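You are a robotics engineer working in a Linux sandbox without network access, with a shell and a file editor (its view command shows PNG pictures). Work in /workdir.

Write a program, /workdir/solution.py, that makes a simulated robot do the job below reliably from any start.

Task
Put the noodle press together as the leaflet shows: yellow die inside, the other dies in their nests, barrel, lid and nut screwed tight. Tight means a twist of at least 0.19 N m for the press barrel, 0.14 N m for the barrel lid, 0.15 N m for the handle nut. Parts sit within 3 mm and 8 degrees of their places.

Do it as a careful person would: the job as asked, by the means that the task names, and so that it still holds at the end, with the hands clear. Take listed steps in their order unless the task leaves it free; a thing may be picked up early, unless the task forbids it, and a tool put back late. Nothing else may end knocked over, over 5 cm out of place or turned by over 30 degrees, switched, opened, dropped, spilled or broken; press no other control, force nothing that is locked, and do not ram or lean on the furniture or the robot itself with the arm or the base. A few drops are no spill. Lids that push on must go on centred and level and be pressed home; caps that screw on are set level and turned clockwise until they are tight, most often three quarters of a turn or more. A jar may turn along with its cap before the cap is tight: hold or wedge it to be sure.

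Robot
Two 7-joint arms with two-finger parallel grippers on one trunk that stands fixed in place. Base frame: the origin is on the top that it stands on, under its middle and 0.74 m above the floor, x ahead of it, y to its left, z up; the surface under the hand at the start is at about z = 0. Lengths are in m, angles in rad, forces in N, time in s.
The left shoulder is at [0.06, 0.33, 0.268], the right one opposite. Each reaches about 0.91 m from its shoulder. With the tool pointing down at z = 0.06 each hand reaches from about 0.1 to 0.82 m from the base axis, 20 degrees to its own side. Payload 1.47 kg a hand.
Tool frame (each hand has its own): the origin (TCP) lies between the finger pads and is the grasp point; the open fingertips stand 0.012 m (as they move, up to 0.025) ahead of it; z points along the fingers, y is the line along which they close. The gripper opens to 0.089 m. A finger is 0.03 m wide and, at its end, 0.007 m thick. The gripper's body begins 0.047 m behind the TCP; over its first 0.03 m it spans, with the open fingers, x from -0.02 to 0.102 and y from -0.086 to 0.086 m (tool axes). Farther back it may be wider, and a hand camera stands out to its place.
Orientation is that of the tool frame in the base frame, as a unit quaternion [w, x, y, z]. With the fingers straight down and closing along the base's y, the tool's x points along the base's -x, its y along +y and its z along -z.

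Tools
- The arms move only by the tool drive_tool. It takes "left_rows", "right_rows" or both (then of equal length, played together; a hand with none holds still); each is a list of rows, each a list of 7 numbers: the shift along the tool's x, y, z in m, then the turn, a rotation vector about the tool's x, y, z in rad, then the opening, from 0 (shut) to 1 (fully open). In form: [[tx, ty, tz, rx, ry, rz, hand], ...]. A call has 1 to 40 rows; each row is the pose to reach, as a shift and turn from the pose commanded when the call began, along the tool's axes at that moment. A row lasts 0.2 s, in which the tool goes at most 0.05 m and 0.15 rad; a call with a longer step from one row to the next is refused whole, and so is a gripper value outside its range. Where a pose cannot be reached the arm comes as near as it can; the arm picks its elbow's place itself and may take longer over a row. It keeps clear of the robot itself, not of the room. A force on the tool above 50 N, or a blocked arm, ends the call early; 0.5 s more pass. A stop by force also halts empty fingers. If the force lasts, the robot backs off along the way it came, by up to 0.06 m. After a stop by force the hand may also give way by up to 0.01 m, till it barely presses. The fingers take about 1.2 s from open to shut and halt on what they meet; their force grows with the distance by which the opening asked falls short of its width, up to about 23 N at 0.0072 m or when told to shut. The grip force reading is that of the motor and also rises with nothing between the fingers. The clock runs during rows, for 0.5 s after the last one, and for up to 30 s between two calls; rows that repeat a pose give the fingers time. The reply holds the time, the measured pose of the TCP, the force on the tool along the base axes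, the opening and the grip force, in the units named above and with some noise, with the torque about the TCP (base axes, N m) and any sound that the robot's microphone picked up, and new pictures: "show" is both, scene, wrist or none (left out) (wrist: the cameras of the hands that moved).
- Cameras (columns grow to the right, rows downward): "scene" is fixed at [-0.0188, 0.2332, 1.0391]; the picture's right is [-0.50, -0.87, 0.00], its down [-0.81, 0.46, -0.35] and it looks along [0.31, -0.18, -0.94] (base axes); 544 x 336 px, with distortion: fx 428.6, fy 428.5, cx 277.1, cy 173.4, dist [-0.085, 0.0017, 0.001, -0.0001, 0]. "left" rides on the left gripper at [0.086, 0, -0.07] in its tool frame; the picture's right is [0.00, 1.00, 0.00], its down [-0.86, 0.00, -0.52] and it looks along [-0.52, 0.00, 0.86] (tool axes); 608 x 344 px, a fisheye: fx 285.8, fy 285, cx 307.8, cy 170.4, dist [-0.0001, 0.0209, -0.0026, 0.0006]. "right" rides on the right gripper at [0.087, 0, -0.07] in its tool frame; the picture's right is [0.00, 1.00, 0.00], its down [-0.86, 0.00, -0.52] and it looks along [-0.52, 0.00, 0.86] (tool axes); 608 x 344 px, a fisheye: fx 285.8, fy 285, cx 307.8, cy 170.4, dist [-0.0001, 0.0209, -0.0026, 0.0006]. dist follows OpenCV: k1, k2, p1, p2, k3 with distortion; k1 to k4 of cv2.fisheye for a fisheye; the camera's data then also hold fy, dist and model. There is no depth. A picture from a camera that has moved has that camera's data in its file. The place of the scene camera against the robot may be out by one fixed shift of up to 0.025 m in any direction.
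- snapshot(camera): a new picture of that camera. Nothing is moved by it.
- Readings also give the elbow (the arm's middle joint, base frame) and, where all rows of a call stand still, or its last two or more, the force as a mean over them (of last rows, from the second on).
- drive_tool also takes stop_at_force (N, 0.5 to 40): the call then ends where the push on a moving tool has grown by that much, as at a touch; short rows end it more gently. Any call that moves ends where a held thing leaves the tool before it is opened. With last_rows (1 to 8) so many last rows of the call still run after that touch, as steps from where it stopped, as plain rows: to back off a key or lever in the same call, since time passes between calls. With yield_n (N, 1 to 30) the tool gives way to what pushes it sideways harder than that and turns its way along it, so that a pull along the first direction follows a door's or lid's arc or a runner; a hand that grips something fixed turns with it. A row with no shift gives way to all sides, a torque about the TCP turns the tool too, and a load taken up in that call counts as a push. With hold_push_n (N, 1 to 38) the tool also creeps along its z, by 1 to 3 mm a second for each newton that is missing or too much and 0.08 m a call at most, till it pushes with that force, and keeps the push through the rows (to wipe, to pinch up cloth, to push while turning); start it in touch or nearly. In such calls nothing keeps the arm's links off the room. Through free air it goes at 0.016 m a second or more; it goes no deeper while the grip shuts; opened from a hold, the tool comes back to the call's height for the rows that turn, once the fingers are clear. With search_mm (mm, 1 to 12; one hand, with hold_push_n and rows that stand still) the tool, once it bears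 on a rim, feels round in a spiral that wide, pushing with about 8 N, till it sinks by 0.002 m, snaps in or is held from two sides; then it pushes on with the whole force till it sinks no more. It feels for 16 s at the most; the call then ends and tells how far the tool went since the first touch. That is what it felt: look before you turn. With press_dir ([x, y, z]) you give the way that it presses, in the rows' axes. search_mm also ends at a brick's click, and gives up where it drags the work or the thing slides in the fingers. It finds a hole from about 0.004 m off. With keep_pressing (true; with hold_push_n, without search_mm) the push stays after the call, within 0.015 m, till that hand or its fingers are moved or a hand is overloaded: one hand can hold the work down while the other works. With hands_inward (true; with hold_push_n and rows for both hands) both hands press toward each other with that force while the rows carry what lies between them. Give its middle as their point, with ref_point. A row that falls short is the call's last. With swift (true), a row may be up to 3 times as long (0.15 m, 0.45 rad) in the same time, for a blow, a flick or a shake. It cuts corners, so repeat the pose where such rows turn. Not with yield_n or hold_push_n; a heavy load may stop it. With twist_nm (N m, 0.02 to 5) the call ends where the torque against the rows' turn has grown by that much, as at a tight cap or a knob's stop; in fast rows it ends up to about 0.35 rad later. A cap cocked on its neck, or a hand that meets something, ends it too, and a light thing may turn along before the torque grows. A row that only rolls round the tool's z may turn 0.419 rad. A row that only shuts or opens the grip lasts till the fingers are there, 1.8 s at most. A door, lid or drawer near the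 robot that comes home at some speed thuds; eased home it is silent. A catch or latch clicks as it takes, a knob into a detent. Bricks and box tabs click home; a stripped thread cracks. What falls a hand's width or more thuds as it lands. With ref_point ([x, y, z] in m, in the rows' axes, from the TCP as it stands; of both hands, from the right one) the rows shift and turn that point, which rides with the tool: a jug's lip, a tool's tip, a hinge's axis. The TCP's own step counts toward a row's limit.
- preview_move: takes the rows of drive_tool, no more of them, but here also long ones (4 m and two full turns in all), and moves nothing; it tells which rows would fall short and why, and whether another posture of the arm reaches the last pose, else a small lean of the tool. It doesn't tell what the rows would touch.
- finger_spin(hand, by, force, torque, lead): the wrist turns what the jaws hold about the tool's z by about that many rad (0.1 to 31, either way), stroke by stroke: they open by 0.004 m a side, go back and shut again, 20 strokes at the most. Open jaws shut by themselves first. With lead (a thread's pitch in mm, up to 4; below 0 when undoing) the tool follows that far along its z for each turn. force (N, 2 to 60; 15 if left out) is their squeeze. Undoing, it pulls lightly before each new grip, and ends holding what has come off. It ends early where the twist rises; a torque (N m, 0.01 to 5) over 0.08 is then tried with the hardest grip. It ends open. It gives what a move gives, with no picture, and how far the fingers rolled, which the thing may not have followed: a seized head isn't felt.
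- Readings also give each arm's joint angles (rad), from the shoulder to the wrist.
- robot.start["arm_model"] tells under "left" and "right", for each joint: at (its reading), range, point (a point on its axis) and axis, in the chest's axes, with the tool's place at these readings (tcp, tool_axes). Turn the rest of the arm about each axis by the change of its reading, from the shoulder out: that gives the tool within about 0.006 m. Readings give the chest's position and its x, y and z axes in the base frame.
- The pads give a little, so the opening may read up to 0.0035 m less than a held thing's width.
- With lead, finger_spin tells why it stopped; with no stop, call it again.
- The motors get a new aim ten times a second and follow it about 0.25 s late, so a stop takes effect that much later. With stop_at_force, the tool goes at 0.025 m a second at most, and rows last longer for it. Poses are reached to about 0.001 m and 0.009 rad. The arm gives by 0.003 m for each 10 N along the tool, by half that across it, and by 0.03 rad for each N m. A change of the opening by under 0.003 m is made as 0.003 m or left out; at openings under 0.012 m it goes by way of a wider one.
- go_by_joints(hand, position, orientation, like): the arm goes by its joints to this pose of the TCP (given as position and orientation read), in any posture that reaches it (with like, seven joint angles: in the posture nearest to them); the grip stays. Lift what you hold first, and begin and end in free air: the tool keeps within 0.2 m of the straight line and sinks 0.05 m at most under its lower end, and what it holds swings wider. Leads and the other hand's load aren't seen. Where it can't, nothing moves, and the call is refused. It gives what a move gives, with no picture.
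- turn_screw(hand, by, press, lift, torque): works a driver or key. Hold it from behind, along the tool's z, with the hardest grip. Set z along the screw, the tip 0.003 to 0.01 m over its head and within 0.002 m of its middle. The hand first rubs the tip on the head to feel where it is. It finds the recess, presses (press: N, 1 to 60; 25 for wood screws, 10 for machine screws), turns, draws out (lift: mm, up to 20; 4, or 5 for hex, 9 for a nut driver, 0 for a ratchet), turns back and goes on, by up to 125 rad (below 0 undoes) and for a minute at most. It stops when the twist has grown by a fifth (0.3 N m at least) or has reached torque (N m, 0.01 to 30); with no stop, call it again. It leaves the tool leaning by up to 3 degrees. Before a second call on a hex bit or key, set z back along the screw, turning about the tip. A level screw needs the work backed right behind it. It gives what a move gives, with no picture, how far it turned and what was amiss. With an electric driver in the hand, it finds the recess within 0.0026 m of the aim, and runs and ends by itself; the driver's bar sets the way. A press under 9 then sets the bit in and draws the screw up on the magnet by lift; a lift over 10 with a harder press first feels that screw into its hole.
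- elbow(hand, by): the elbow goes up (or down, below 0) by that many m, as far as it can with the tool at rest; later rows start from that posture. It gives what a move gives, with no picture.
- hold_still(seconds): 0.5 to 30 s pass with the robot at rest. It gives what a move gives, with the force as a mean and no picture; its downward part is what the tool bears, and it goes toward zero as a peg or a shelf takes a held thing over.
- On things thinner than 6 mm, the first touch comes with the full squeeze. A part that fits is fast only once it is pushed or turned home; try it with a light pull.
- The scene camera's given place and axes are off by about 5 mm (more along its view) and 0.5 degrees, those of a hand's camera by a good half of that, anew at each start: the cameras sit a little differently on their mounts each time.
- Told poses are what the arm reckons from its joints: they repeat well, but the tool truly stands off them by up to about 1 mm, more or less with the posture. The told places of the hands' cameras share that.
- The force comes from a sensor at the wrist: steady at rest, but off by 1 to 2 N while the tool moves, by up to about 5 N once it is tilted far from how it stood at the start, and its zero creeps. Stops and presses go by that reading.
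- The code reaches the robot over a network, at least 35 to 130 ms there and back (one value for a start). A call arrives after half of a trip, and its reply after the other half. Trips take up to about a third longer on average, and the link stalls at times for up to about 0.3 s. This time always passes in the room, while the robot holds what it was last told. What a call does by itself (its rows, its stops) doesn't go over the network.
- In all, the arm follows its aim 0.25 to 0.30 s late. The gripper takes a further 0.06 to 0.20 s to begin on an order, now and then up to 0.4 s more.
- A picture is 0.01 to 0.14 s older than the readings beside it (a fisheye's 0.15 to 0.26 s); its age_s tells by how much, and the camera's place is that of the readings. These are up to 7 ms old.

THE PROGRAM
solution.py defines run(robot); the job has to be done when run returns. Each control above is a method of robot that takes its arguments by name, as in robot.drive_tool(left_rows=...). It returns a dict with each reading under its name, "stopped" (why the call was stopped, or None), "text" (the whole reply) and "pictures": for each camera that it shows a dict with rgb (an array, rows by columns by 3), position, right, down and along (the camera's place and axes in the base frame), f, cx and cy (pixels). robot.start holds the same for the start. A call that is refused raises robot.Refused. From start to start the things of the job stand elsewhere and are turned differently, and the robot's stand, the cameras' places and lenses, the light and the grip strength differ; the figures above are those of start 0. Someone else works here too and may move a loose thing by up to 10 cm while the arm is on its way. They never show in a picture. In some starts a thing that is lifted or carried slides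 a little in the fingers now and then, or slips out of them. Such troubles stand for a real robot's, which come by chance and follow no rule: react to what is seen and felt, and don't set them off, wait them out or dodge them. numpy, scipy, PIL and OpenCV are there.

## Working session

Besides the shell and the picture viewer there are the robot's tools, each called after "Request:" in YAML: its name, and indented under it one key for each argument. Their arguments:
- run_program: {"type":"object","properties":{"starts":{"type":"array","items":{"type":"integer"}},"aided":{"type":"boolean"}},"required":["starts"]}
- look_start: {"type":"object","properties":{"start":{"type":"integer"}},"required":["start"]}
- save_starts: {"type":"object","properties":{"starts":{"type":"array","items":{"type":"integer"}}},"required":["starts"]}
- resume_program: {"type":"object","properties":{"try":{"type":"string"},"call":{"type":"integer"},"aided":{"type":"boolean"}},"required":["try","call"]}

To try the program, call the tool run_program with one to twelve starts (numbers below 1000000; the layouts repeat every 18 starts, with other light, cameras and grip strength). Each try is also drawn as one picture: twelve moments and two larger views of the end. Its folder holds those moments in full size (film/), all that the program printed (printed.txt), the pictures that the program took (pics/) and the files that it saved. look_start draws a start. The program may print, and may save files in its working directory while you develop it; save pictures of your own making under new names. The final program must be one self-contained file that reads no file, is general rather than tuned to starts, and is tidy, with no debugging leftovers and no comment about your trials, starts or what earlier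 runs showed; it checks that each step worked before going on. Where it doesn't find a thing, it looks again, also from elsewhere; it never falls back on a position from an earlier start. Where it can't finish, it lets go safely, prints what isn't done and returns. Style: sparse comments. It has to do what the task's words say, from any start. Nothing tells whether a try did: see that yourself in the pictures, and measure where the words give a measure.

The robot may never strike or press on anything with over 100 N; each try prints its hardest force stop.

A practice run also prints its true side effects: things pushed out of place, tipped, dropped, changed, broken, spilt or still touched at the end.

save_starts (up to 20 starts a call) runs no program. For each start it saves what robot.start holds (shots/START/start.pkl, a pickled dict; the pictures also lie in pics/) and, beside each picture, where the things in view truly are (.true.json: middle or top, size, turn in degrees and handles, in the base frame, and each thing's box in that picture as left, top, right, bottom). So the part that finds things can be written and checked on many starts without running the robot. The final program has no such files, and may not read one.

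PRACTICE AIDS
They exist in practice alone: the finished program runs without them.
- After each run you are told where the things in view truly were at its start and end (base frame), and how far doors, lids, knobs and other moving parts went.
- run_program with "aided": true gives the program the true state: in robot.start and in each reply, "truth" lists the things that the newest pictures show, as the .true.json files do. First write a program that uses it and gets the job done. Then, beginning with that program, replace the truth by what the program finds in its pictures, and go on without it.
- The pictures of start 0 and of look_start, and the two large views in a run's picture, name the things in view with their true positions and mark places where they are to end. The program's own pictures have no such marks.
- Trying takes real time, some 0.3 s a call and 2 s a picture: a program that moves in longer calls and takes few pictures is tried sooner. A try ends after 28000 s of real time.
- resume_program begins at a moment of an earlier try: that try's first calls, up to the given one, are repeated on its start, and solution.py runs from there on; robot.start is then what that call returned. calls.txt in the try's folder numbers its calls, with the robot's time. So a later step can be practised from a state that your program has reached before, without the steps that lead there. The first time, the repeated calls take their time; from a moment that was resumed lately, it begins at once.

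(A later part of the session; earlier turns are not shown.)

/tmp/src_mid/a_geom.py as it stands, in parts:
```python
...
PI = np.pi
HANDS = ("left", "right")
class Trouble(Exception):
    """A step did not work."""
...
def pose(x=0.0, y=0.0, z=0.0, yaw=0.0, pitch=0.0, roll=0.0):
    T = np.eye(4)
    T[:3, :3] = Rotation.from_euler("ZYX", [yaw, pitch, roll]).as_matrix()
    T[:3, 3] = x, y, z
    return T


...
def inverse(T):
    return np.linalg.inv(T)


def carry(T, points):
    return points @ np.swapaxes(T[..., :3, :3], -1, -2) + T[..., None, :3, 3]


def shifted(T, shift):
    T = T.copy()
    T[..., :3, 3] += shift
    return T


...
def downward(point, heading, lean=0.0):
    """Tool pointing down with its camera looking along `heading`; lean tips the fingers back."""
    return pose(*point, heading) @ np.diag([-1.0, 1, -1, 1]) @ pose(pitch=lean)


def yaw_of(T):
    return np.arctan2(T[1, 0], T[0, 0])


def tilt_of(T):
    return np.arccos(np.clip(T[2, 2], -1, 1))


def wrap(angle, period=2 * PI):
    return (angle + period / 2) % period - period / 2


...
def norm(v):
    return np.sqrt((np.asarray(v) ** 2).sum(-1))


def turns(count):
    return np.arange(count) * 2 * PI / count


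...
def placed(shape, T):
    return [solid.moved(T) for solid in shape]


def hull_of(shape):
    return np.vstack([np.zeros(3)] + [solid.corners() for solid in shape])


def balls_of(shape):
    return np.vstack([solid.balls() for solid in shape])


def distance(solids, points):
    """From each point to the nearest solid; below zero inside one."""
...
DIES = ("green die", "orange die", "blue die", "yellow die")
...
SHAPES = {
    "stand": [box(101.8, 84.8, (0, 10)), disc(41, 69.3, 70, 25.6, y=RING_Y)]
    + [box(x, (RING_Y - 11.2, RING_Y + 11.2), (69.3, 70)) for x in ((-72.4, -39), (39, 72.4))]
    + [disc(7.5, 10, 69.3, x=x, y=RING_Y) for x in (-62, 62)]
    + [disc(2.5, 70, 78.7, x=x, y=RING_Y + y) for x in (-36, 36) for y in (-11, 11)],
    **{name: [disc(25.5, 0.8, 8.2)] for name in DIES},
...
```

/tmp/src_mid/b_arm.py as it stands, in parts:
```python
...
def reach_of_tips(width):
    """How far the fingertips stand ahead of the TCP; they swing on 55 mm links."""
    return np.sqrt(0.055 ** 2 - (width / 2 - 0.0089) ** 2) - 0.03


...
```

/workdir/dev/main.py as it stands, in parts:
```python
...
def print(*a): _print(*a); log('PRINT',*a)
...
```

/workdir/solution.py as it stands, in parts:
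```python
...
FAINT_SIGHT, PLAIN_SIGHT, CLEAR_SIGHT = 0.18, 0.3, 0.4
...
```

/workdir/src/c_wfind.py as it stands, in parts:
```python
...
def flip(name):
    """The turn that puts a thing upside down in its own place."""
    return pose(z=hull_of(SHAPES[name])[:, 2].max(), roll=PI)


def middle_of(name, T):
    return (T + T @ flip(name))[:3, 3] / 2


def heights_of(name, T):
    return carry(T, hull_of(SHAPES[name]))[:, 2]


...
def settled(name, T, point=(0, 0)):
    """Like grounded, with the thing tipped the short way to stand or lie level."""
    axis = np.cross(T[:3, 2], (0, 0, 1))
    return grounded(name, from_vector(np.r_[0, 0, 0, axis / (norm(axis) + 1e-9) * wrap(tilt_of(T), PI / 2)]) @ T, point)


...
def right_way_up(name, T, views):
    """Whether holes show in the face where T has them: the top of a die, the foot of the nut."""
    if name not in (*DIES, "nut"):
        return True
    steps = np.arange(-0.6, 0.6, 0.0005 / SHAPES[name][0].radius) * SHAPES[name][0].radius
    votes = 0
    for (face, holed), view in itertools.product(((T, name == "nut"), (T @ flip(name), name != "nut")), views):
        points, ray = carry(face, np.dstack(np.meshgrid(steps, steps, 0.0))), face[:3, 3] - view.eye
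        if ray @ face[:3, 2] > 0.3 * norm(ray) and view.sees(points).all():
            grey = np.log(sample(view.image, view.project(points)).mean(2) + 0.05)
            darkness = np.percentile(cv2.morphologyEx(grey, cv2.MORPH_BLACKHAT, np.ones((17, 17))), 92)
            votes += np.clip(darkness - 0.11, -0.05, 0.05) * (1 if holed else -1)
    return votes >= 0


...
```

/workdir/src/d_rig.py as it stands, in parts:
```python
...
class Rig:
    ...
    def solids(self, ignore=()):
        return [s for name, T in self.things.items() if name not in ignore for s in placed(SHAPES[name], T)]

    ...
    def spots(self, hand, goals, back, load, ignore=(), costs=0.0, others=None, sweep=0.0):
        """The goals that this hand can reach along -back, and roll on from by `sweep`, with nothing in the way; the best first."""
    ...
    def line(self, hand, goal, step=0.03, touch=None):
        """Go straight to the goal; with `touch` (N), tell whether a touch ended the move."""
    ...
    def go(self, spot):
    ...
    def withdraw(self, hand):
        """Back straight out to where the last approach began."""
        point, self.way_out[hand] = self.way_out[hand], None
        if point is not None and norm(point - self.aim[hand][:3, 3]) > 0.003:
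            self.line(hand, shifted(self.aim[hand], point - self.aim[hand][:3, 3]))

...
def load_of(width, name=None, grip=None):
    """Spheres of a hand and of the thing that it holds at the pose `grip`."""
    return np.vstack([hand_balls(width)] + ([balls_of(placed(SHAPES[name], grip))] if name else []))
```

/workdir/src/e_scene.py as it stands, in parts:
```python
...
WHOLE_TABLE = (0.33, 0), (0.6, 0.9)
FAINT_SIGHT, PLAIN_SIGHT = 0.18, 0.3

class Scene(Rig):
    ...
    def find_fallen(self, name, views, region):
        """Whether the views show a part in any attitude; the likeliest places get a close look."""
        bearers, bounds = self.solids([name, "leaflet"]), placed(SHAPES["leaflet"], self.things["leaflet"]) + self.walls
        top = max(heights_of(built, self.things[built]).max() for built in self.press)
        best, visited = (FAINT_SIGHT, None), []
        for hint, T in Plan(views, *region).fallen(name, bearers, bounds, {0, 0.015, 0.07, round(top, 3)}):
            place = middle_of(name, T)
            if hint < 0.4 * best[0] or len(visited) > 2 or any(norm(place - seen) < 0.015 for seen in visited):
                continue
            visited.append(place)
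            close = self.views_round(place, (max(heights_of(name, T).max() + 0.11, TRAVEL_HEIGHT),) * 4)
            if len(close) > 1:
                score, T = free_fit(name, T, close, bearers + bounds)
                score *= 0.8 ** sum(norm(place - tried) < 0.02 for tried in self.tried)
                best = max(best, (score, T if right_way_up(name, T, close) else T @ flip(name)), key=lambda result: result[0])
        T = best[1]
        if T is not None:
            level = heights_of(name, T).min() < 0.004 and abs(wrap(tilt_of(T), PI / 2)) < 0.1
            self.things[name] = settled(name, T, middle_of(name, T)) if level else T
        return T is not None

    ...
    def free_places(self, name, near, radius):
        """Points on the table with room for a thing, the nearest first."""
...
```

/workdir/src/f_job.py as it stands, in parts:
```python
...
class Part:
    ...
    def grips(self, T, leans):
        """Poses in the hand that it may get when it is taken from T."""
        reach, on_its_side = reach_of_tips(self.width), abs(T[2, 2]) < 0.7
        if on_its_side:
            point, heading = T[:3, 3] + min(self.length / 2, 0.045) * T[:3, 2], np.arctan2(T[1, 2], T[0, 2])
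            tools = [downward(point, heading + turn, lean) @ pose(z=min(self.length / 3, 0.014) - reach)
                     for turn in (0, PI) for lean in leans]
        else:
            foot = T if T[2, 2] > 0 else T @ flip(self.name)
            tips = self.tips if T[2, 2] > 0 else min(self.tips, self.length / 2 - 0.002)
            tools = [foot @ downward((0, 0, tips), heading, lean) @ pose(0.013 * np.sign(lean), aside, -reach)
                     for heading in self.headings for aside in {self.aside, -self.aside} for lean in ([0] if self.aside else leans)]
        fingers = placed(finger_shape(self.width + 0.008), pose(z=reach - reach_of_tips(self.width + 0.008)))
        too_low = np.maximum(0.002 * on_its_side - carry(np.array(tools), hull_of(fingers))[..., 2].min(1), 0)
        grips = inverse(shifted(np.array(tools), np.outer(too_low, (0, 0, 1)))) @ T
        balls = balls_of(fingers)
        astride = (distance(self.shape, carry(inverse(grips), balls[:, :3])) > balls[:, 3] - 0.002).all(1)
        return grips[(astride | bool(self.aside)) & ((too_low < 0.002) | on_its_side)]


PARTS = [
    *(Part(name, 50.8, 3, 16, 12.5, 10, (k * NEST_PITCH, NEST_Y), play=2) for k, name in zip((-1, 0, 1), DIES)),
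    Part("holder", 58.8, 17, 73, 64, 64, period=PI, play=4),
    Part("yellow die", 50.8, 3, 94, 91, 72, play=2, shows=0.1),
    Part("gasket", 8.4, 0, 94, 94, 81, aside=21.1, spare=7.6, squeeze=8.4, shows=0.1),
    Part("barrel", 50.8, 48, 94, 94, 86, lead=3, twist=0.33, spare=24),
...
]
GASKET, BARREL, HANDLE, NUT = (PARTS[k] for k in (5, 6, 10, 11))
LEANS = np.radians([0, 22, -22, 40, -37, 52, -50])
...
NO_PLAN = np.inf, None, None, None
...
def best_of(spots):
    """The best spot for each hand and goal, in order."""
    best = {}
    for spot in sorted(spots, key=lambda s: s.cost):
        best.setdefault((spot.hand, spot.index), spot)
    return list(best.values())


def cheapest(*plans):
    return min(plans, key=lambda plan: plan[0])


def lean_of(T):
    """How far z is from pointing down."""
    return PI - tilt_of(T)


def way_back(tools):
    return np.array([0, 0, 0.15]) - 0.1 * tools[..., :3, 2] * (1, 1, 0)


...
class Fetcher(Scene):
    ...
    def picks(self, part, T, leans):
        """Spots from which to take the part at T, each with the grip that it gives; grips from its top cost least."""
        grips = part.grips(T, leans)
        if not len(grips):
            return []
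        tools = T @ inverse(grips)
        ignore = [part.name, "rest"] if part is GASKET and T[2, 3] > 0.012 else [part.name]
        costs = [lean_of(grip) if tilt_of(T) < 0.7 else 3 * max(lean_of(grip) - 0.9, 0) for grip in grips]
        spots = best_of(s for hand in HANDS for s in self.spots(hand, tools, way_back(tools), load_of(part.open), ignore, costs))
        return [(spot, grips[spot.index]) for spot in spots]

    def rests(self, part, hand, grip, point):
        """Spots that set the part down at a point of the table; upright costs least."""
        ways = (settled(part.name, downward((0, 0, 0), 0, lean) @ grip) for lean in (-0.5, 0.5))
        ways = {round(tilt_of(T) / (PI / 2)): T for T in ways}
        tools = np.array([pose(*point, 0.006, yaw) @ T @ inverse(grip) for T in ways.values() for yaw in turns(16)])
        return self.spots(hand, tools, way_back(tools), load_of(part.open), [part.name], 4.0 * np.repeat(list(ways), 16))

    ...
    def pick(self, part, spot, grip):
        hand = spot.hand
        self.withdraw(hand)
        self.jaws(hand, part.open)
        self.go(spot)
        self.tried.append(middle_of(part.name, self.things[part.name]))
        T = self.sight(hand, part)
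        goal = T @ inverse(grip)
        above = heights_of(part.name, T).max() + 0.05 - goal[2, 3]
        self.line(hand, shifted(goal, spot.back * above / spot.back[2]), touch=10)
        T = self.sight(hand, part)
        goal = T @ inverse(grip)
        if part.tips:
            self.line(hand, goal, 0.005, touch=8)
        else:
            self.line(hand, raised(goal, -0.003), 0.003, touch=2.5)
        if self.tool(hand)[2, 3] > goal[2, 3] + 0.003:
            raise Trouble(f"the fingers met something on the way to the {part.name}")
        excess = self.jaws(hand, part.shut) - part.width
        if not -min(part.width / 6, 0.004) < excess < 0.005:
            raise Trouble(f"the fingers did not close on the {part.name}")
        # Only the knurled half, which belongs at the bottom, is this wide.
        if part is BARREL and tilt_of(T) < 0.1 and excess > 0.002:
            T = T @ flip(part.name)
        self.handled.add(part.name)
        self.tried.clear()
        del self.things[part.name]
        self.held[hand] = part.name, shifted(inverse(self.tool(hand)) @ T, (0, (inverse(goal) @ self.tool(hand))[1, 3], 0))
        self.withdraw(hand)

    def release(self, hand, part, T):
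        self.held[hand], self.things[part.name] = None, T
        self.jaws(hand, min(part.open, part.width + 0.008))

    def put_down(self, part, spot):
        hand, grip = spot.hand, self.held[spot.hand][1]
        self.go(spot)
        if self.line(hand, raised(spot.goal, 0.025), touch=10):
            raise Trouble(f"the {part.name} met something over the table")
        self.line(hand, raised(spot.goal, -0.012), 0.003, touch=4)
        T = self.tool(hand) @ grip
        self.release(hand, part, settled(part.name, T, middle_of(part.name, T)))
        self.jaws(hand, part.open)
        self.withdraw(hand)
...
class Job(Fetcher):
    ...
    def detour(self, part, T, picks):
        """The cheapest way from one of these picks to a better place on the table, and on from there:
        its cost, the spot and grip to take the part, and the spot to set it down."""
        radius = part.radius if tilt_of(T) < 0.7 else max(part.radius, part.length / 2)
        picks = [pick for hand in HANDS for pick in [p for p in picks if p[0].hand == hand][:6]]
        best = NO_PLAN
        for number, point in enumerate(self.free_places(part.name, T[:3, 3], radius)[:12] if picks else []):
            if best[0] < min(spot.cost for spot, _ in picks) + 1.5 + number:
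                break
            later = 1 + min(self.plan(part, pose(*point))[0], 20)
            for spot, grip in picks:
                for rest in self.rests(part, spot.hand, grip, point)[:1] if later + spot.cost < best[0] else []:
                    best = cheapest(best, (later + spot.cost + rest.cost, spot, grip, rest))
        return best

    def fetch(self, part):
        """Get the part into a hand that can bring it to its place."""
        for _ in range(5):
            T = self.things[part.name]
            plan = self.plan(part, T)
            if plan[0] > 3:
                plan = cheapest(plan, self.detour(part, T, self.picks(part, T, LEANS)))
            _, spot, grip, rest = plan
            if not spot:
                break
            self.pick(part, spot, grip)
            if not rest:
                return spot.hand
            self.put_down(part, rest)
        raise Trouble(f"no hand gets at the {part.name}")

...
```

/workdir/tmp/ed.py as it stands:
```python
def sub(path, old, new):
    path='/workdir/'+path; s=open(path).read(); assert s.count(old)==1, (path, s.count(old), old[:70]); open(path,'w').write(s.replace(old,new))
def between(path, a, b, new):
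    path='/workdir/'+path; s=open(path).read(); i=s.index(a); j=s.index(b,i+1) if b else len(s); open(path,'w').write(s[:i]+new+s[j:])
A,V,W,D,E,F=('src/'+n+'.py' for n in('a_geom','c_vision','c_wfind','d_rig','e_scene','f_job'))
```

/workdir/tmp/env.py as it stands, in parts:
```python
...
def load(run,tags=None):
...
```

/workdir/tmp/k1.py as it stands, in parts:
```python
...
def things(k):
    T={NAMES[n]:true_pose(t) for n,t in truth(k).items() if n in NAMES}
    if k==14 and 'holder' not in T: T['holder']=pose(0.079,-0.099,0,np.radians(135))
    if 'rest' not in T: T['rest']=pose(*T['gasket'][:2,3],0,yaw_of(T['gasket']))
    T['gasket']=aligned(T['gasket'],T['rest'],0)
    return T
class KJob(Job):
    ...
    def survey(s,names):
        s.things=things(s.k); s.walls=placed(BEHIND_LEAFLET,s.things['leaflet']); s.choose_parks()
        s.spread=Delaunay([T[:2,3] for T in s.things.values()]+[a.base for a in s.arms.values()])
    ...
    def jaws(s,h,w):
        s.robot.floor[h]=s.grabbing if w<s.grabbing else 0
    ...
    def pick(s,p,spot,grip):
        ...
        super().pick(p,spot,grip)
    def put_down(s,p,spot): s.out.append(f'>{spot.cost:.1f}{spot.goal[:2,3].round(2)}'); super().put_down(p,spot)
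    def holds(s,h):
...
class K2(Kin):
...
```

View /workdir/tmp/a.png

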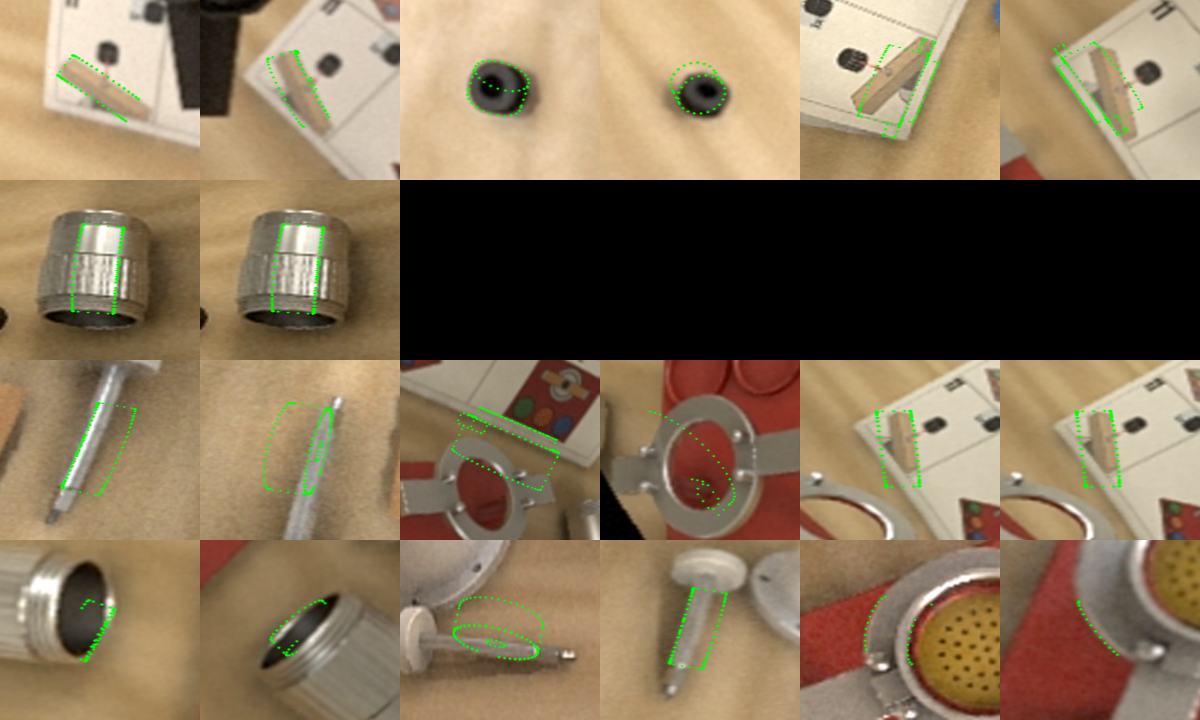

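```bash
cd /workdir && export OMP_NUM_THREADS=1 && python - <<'EOF'
exec(open('/workdir/tmp/ed.py').read())
sub(E,'''            if hint < 0.4 * best[0] or len(visited) > 2 or any(norm(place - seen) < 0.015 for seen in visited):
                continue
''','''            if best[0] > min(CLEAR_SIGHT, 2.5 * hint) or len(visited) > 3 or any(norm(place - seen) < 0.015 for seen in visited):
                continue
''')
sub(E,'FAINT_SIGHT, PLAIN_SIGHT = 0.18, 0.3','FAINT_SIGHT, PLAIN_SIGHT, CLEAR_SIGHT = 0.18, 0.3, 0.36')
EOF
cat > tmp/k3.py <<'EOF'
import sys; args=sys.argv[1:]; __name__='x'
exec(open('/workdir/tmp/k1.py').read()); PART={p.name:p for p in PARTS}
for run,name,m,t,T in pickle.load(open(f'tmp/fell{args[0]}.pkl','rb')):
    if T is None or (args[1:] and run[-2:]+name.split()[0] not in args): continue
    if t['tilt']<1 and t['foot_top_z'][0]<0.002: continue
    if name=='barrel' and t['foot_top_z'][0]<0.002: continue
    k=int(run[-2:])%18; j=KJob(K2(k)); j.k=k; j.out=[]; j.survey([]); j.things=dict(m['things']); j.press=list(m['press'])
    if abs(wrap(tilt_of(T)-np.radians(t['tilt'])))>1.5: T=T@flip(name)
    if heights_of(name,T).min()<0.004 and abs(wrap(tilt_of(T),PI/2))<0.1: T=settled(name,T,middle_of(name,T))
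    j.things[name]=T; t0=time.process_time()
    try: j.fetch(PART[name])
    except Trouble as e: j.out.append('FAIL '+str(e))
    print(run[-2:],name,'tilt',round(np.degrees(tilt_of(T))),t['tilt'],carry(inverse(j.things['stand']),middle_of(name,T)[None])[0].round(3),' '.join(j.out),f'{time.process_time()-t0:.0f}s',flush=True)
EOF
(timeout 570 python tmp/k3.py 1 > tmp/o1.txt 2>&1 & timeout 570 python tmp/k3.py 2 > tmp/o2.txt 2>&1; wait); cat tmp/o1.txt tmp/o2.txt | cut -c1-220
```

```text
22 lid tilt 11 13 [ 0.008 -0.068  0.021] lid:r1.8/37 >0.5[ 0.43 -0.3 ] lid:r0.3 9s
24 plunger tilt 107 104 [ 0.103 -0.02   0.02 ] FAIL no hand gets at the plunger 0s
24 lid tilt 172 172 [-0.05  -0.016  0.031] lid:r7.4/46 >4.4[0.36 0.08] lid:r1.0/22 >4.1[0.4  0.17] lid:l0.6/37 >0.6[0.4  0.17] lid:r0.2 57s
24 nut tilt 3 0 [0.001 0.035 0.09 ] FAIL no hand gets at the nut 1s
29 green die tilt 8 0 [ 0.015 -0.051  0.023] green:r0.8/8 >0.3[ 0.46 -0.36] green:r0.4 12s
29 orange die tilt 162 161 [ 0.059 -0.045  0.024] orange:r5.7/35 >4.2[0.47 0.16] orange:l0.5/37 >0.7[0.5  0.19] orange:l0.3 >0.2[0.52 0.09] orange:r0.3 >0.2[0.31 0.24] orange:r0.3 >0.2[0.31 0.24] FAIL no hand gets at the
29 blue die tilt 22 22 [ 0.107 -0.03   0.015] blue:r1.2/9 >0.2[0.46 0.09] blue:l0.3 7s
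29 gasket tilt 1 0 [0.001 0.05  0.072] FAIL no hand gets at the gasket 1s
29 plunger tilt 101 99 [ 0.011 -0.185  0.014] plunger:r0.5/52 >0.9[ 0.44 -0.37] plunger:r0.1 5s
29 lid tilt 172 180 [-0.008 -0.064  0.034] lid:r5.0/42 >4.2[0.5  0.11] lid:r1.2/22 >4.1[0.52 0.12] lid:l0.6/37 >0.6[0.52 0.13] lid:r0.2 46s
30 gasket tilt 180 180 [0.239 0.088 0.002] gasket:r7.2 >8.3[ 0.5  -0.02] gasket:l7.1 >8.3[ 0.51 -0.04] gasket:l7.1 >8.3[ 0.51 -0.04] gasket:l7.1 >8.3[ 0.51 -0.04] gasket:l7.1 >8.3[ 0.51 -0.04] FAIL no hand gets at the ga
30 barrel tilt 1 0 [0.001 0.039 0.134] barrel:l0.1 1s
30 plunger tilt 102 99 [-0.209  0.031  0.013] plunger:r2.0/37 >0.5[ 0.43 -0.49] plunger:r0.1 6s
30 buffer ring tilt 180 180 [-0.212 -0.061  0.006] buffer:r4.7/52 >5.0[ 0.42 -0.6 ] buffer:r1.3/37 >0.6[ 0.48 -0.62] buffer:r0.3 27s
31 blue die tilt 12 13 [-0.226 -0.036  0.01 ] blue:r0.6/12 >0.2[0.37 0.21] blue:r0.3 10s
31 gasket tilt 2 0 [-0.366  0.163  0.019] gasket:l0.2 1s
31 plunger tilt 101 99 [0.201 0.063 0.015] FAIL no hand gets at the plunger 0s
31 buffer ring tilt 180 180 [-0.001 -0.125  0.006] buffer:l5.2/52 >5.0[ 0.27 -0.05] buffer:l2.1/37 >0.7[0.21 0.02] buffer:r0.4 37s
31 nut tilt 18 19 [ 0.082 -0.078  0.024] nut:l0.7/18 >0.3[ 0.4  -0.24] nut:l0.4 6s
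33 plunger tilt 99 99 [0.21  0.236 0.014] FAIL no hand gets at the plunger 0s
33 lid tilt 180 180 [ 0.277 -0.039  0.009] lid:r4.7/52 >4.4[ 0.17 -0.07] lid:l2.2 >4.1[ 0.16 -0.12] lid:l2.1 >4.1[ 0.16 -0.12] lid:l2.1 >4.1[ 0.16 -0.12] lid:l2.1 >4.1[ 0.16 -0.12] FAIL no hand gets at the lid 94s
33 nut tilt 90 90 [0.03  0.152 0.013] FAIL no hand gets at the nut 0s
```

```bash
cd /workdir && export OMP_NUM_THREADS=1 && cat > tmp/k4.py <<'EOF'
import sys; args=sys.argv[1:]; __name__='x'
exec(open('/workdir/tmp/k1.py').read()); PART={p.name:p for p in PARTS}
for run,name,m,t,T in pickle.load(open(f'tmp/fell1.pkl','rb'))+pickle.load(open(f'tmp/fell2.pkl','rb')):
    if run[-2:]+name.split()[0] not in args: continue
    k=int(run[-2:])%18; j=KJob(K2(k)); j.k=k; j.out=[]; j.survey([]); j.things=dict(m['things']); j.press=list(m['press']); p=PART[name]
    if heights_of(name,T).min()<0.004 and abs(wrap(tilt_of(T),PI/2))<0.1: T=settled(name,T,middle_of(name,T))
    G=p.grips(T,LEANS); print(run,name,middle_of(name,T),T[:3,2],len(G)); L=load_of(p.open)
    for g in G[:14]:
        tool=T@inverse(g); P=carry(tool,L[:,:3]); d={n:(distance(placed(SHAPES[n],X),P)-L[:,3]).min() for n,X in j.things.items() if n!=name}; n=min(d,key=d.get)
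        print(f'  a={np.degrees(lean_of(g)):.0f} lean={np.degrees(lean_of(tool)):.0f} {n} {1000*d[n]:.0f} table {1000*(P[:,2]-L[:,3])[L[:,3]>=0.013].min():.0f}',[len(j.spots(h,[tool],way_back(tool),L,[name])) for h in HANDS],end=';')
    print()
EOF
python tmp/k4.py 24plunger 31plunger 33plunger 33nut
```

```text
032_start24 plunger [ 0.498 -0.191  0.02 ] [ 0.866 -0.411 -0.285] 10
  a=107 lean=0 blue die -7 table 75 [0, 0];  a=85 lean=22 blue die -6 table 69 [0, 0];  a=129 lean=22 stand -12 table 51 [0, 0];  a=67 lean=40 blue die -8 table 54 [0, 0];  a=55 lean=52 leaflet -22 table 32 [0, 0];  a=107 lean=0 blue die -7 table 75 [0, 0];  a=129 lean=22 blue die -6 table 69 [0, 0];  a=85 lean=22 leaflet -13 table 51 [0, 0];  a=70 lean=37 leaflet -19 table 18 [0, 0];  a=57 lean=50 leaflet -17 table -12 [0, 0];
032_start31 plunger [ 0.536 -0.139  0.015] [ 0.316 -0.93  -0.186] 12
  a=101 lean=0 barrel -24 table 68 [0, 0];  a=79 lean=22 barrel -25 table 64 [0, 0];  a=123 lean=22 barrel -25 table 46 [0, 0];  a=61 lean=40 barrel -22 table 51 [0, 0];  a=138 lean=37 barrel -25 table 14 [0, 0];  a=49 lean=52 barrel -20 table 28 [0, 0];  a=101 lean=0 barrel -24 table 68 [0, 0];  a=123 lean=22 barrel -25 table 64 [0, 0];  a=79 lean=22 barrel -25 table 46 [0, 0];  a=141 lean=40 barrel -25 table 51 [0, 0];  a=64 lean=37 barrel -22 table 14 [0, 0];  a=51 lean=50 barrel -20 table -15 [0, 0];
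032_start33 plunger [ 0.156 -0.248  0.014] [ 0.008  0.988 -0.155] 12
  a=99 lean=0 handle 58 table 66 [0, 0];  a=77 lean=22 handle 57 table 64 [0, 0];  a=121 lean=22 handle 60 table 46 [0, 0];  a=59 lean=40 handle 55 table 51 [0, 0];  a=136 lean=37 handle 60 table 14 [0, 0];  a=47 lean=52 handle 54 table 28 [0, 0];  a=99 lean=0 handle 58 table 66 [0, 0];  a=121 lean=22 handle 60 table 64 [0, 0];  a=77 lean=22 handle 57 table 46 [0, 0];  a=139 lean=40 handle 60 table 51 [0, 0];  a=62 lean=37 handle 55 table 14 [0, 0];  a=49 lean=50 handle 54 table -15 [0, 0];
032_start33 nut [ 0.332 -0.156  0.013] [ 0.394 -0.919 -0.   ] 14
  a=90 lean=0 barrel -19 table 70 [0, 0];  a=68 lean=22 barrel -23 table 64 [0, 0];  a=112 lean=22 stand -23 table 46 [0, 0];  a=50 lean=40 barrel -23 table 51 [0, 0];  a=127 lean=37 barrel -17 table 14 [0, 0];  a=38 lean=52 barrel -26 table 28 [0, 0];  a=140 lean=50 holder -26 table -15 [0, 0];  a=90 lean=0 barrel -19 table 70 [0, 0];  a=112 lean=22 barrel -17 table 64 [0, 0];  a=68 lean=22 barrel -23 table 46 [0, 0];  a=130 lean=40 stand -19 table 51 [0, 0];  a=53 lean=37 barrel -23 table 14 [0, 0];  a=142 lean=52 stand -28 table 28 [0, 0];  a=40 lean=50 barrel -25 table -15 [0, 0];
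```

```bash
cd /workdir && export OMP_NUM_THREADS=1 && python - <<'EOF'
exec(open('/workdir/tmp/ed.py').read())
sub(W,'''    """Whether holes show in the face where T has them: the top of a die, the foot of the nut."""
    if name not in (*DIES, "nut"):
        return True
''','''    """Whether holes show in the face where T has them: the top of a die, the foot of the nut.
    A part with two like faces is taken to have its top up."""
    if name not in (*DIES, "nut"):
        return T[2, 2] > 0 or name not in ("gasket", "buffer ring", "handle")
''')
sub(F,'''            point, heading = T[:3, 3] + min(self.length / 2, 0.045) * T[:3, 2], np.arctan2(T[1, 2], T[0, 2])
            tools = [downward(point, heading + turn, lean) @ pose(z=min(self.length / 3, 0.014) - reach)
                     for turn in (0, PI) for lean in leans]
''','''            heading, depth = np.arctan2(T[1, 2], T[0, 2]), min(self.length / 3, 0.014)
            tools = [downward(T[:3, 3] + along * T[:3, 2], heading + turn, lean) @ pose(z=depth - reach) for turn in (0, PI) for lean in leans
                     for along in ((0.045, 0.07, 0.095) if self is PLUNGER else (self.length / 2,))]
''')
sub(F,'GASKET, BARREL, HANDLE, NUT = (PARTS[k] for k in (5, 6, 10, 11))','GASKET, BARREL, PLUNGER, HANDLE, NUT = (PARTS[k] for k in (5, 6, 7, 10, 11))')
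between(F,'        ignore = [part.name, "rest"]','        return [(spot, grips[spot.index])','''        costs = np.array([lean_of(grip) if tilt_of(T) < 0.7 else 3 * max(lean_of(grip) - 0.9, 0) for grip in grips])
        costs += 15 * norm(grips[:, :3, 3]) * (tilt_of(T) > 0.7 and part is PLUNGER)
        load = load_of(part.open) - (0, 0, 0.004 * (part is GASKET), 0)
        spots = best_of(s for hand in HANDS for s in self.spots(hand, tools, way_back(tools), load, [part.name], costs))
''')
between(F,'        best = NO_PLAN\n        for number, point','    def fetch(self','''        best, next_pick = NO_PLAN, {}
        for number, point in enumerate(self.free_places(part.name, T[:3, 3], radius)[:12] if picks else []):
            if best[0] < min(spot.cost for spot, _ in picks) + 1.5 + number + 4 * (tilt_of(T) > 2.3):
                break
            later = 1 + min(self.plan(part, pose(*point))[0], 20)
            for spot, grip in picks:
                for rest in self.rests(part, spot.hand, grip, point) if later + spot.cost < best[0] else []:
                    cost, left = later + spot.cost + rest.cost, settled(part.name, rest.goal @ grip, point)
                    key = number, *left[:3, 2].round(1)
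                    if cost < best[0] and tilt_of(left) > 0.7 and key not in next_pick:
                        next_pick[key] = min([s.cost for s, _ in self.picks(part, left, LEANS)] + [20])
                    best = cheapest(best, (cost + next_pick.get(key, 0), spot, grip, rest))
        return best

''')
sub(F,'''            T = self.things[part.name]
            plan = self.plan(part, T)
''','''            if part is HANDLE and abs(self.things["handle"][2, 1]) > 0.9:
                self.lay_flat()
            T = self.things[part.name]
            plan = self.plan(part, T)
''')
sub(F,'''            if not spot:
                break
            self.pick(''','''            if not spot:
                self.nudge(part)
                break
            self.pick(''')
sub(F,'''        self.jaws(hand, part.open)
        self.withdraw(hand)


# ------''','''        self.jaws(hand, part.open)
        self.withdraw(hand)

    def begin_sweep(self, name, starts, ends, width, costs):
        """Go to the best start, beside or astride a part, from which the hand has room to go on to the matching end."""
        load, shifts = load_of(width), (starts - ends)[:, :3, 3]
        onward = {(s.hand, s.index): s.cost for hand in HANDS for s in best_of(self.spots(hand, ends, shifts, load, [name], costs))}
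        spots = [s for hand in HANDS for s in self.spots(hand, starts, way_back(starts), load) if (hand, s.index) in onward]
        if not spots:
            return None
        spot = min(spots, key=lambda s: s.cost + onward[s.hand, s.index])
        self.withdraw(spot.hand)
        self.jaws(spot.hand, width)
        self.go(spot)
        self.handled.add(name)
        if self.line(spot.hand, spot.goal, 0.005, touch=6):
            raise Trouble(f"the fingers met something beside the {name}")
        return spot

    def lay_flat(self):
        """Tip the handle, which stands on a narrow side, over a lower edge."""
        T, width = self.things["handle"], HANDLE.length
        frames = [pose(*middle_of("handle", T)[:2], heights_of("handle", T).min(), yaw_of(T) + turn) for turn in (0, PI)]
        tools = [downward((0, 0, 0.016 + reach_of_tips(width)), heading) for heading in (0, PI)]
        tipping = pose(y=-width / 2, z=0.003, roll=0.76) @ pose(y=width / 2)
        starts, ends = (np.array([frame @ turn @ tool for frame in frames for tool in tools]) for turn in (pose(), tipping))
        spot = self.begin_sweep("handle", starts, ends, width + 0.014, 0.0)
        if spot:
            self.jaws(spot.hand, width - 0.008)
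            self.line(spot.hand, ends[spot.index], touch=10)
            self.jaws(spot.hand, width + 0.008)
            self.line(spot.hand, self.aim[spot.hand] @ pose(z=-0.05))
            self.withdraw(spot.hand)
            self.things["handle"] = frames[spot.index // 2] @ pose(y=-width / 2 - HANDLE.width / 2)

    def nudge(self, part):
        """Push a part that no hand gets at towards the open, with the fingers shut."""
        T, others = self.things[part.name], self.solids([part.name]) + self.walls
        hull, balls, middle = carry(T, hull_of(part.shape)), balls_of(placed(part.shape, T)), middle_of(part.name, T)
        point = np.r_[middle[:2], hull[:, 2].min() + np.clip(np.ptp(hull[:, 2]) / 3, 0.003, 0.012)]
        places, pushes = np.array(self.free_places(part.name, middle, 0.04)).reshape(-1, 2), []
        for heading in turns(16):
            way = pose(yaw=heading)[:3, 0]
            room = (distance(others, balls[:, :3] + np.linspace(0, 0.06, 7)[:, None, None] * way) - balls[:, 3]).min(1)
            if room.min() > min(room[0], 0) - 0.003:
                cost = 30 * norm(places - (middle + 0.05 * way)[:2]).min(initial=1) + np.exp(-room[-1] / 0.02)
                for turn, lean in itertools.product(turns(4), (0, 0.6, -0.6)):
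                    tool = downward(point, heading + turn, lean) @ pose(0.013 * np.sign(lean), 0, -reach_of_tips(0))
                    behind = ((middle - hull) @ way).max() + 0.013 + 0.008 * abs(np.cos(turn))
                    pushes.append((shifted(tool, -behind * way), shifted(tool, 0.025 * way), cost + abs(lean), 0.05 * way))
        if pushes:
            starts, ends, costs, moves = map(np.array, zip(*pushes))
            spot = self.begin_sweep(part.name, starts, ends, 0, costs)
            if spot:
                self.line(spot.hand, ends[spot.index], 0.004, touch=5)
                self.line(spot.hand, shifted(self.aim[spot.hand], -0.1 * moves[spot.index]))
                self.way_out[spot.hand] = self.aim[spot.hand][:3, 3] + spot.back
                self.things[part.name] = shifted(T, moves[spot.index])
                self.withdraw(spot.hand)


# ------''')
sub('tmp/k1.py',"    def put_down(s","""    def begin_sweep(s,n,a,b,w,c):
        s.grabbing=0; r=super().begin_sweep(n,a,b,w,c); s.out.append(f'sweep {r.hand} {r.cost:.1f} {(b-a)[r.index,:3,3].round(3)}' if r else 'no sweep'); return r
    def put_down(s""")
sub('tmp/k3.py',"    if abs(wrap(tilt_of(T)-np.radians(t['tilt'])))>1.5: T=T@flip(name)","    if abs(wrap(tilt_of(T)-np.radians(t['tilt'])))>1.5: T=T@flip(name)\n    if name not in DIES+('nut',) and not right_way_up(name,T,[]): T=T@flip(name)")
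sub('tmp/k3.py',"""    try: j.fetch(PART[name])
    except Trouble as e: j.out.append('FAIL '+str(e))""","""    for j.attempt in range(1,4):
        try: j.fetch(PART[name]); break
        except Trouble as e: j.out.append('FAIL')""")
EOF
(timeout 570 python tmp/k3.py 1 24plunger 24lid 29gasket 29lid > tmp/o1.txt 2>&1 & timeout 570 python tmp/k3.py 2 30gasket 31plunger 33plunger 33lid 33nut 31gasket > tmp/o2.txt 2>&1; wait); cat tmp/o1.txt tmp/o2.txt | cut -c1-260
```

```text
24 plunger tilt 107 104 [ 0.103 -0.02   0.02 ] plunger:r5.3 >4.2[0.44 0.05] plunger:r1.8/52 >0.3[0.4  0.12] plunger:r0.0 96s
24 lid tilt 172 172 [-0.05  -0.016  0.031] lid:r7.5/46 >4.6[0.36 0.09] lid:r1.0/37 >0.7[0.44 0.08] lid:r0.2 44s
29 gasket tilt 1 0 [0.001 0.05  0.072] gasket:l2.4 1s
29 lid tilt 172 180 [-0.008 -0.064  0.034] lid:r5.2/42 >4.6[ 0.41 -0.47] lid:r1.1/37 >0.7[ 0.43 -0.49] lid:r0.3 31s
30 gasket tilt 0 180 [0.239 0.088 0.002] gasket:l0.4 2s
31 gasket tilt 2 0 [-0.366  0.163  0.019] gasket:l1.3 1s
31 plunger tilt 101 99 [0.201 0.063 0.015] no sweep FAIL no sweep FAIL no sweep FAIL 5s
33 plunger tilt 99 99 [0.21  0.236 0.014] plunger:r3.1/40 >0.3[ 0.44 -0.35] plunger:r0.1 4s
33 lid tilt 180 180 [ 0.277 -0.039  0.009] lid:r4.9/52 >4.5[0.17 0.11] lid:r1.8/22 >4.1[0.37 0.2 ] lid:l1.3/37 >0.7[0.46 0.25] lid:l0.3 76s
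33 nut tilt 90 90 [0.03  0.152 0.013] no sweep FAIL no sweep FAIL no sweep FAIL 7s
```

```bash
cd /workdir && ls && cat mk.sh && wc -l src/*.py dev/*.py
```

```text
__pycache__
base.py
dev
exp.py
explib.py
gather.py
gather2.py
kin0.py
layouts.py
lg.sh
mk.sh
pics
runs
sheet.py
shots
solution.py
src
start0
tmp
vis0.py
#!/bin/bash
# mk.sh: final build; mk.sh FILE...: dev build with the given extra files
cd /workdir
if [ $# = 0 ]; then cat src/[a-y]_*.py > solution.py; else cat src/[a-y]_*.py src/z_dev.py "$@" > solution.py; fi
python -m py_compile solution.py
  172 src/a_geom.py
  147 src/b_arm.py
  225 src/c_vision.py
  251 src/c_wfind.py
  283 src/d_rig.py
  172 src/e_scene.py
  515 src/f_job.py
   34 src/z_dev.py
   38 dev/drop.py
   70 dev/main.py
    7 dev/wall.py
 1914 total
```

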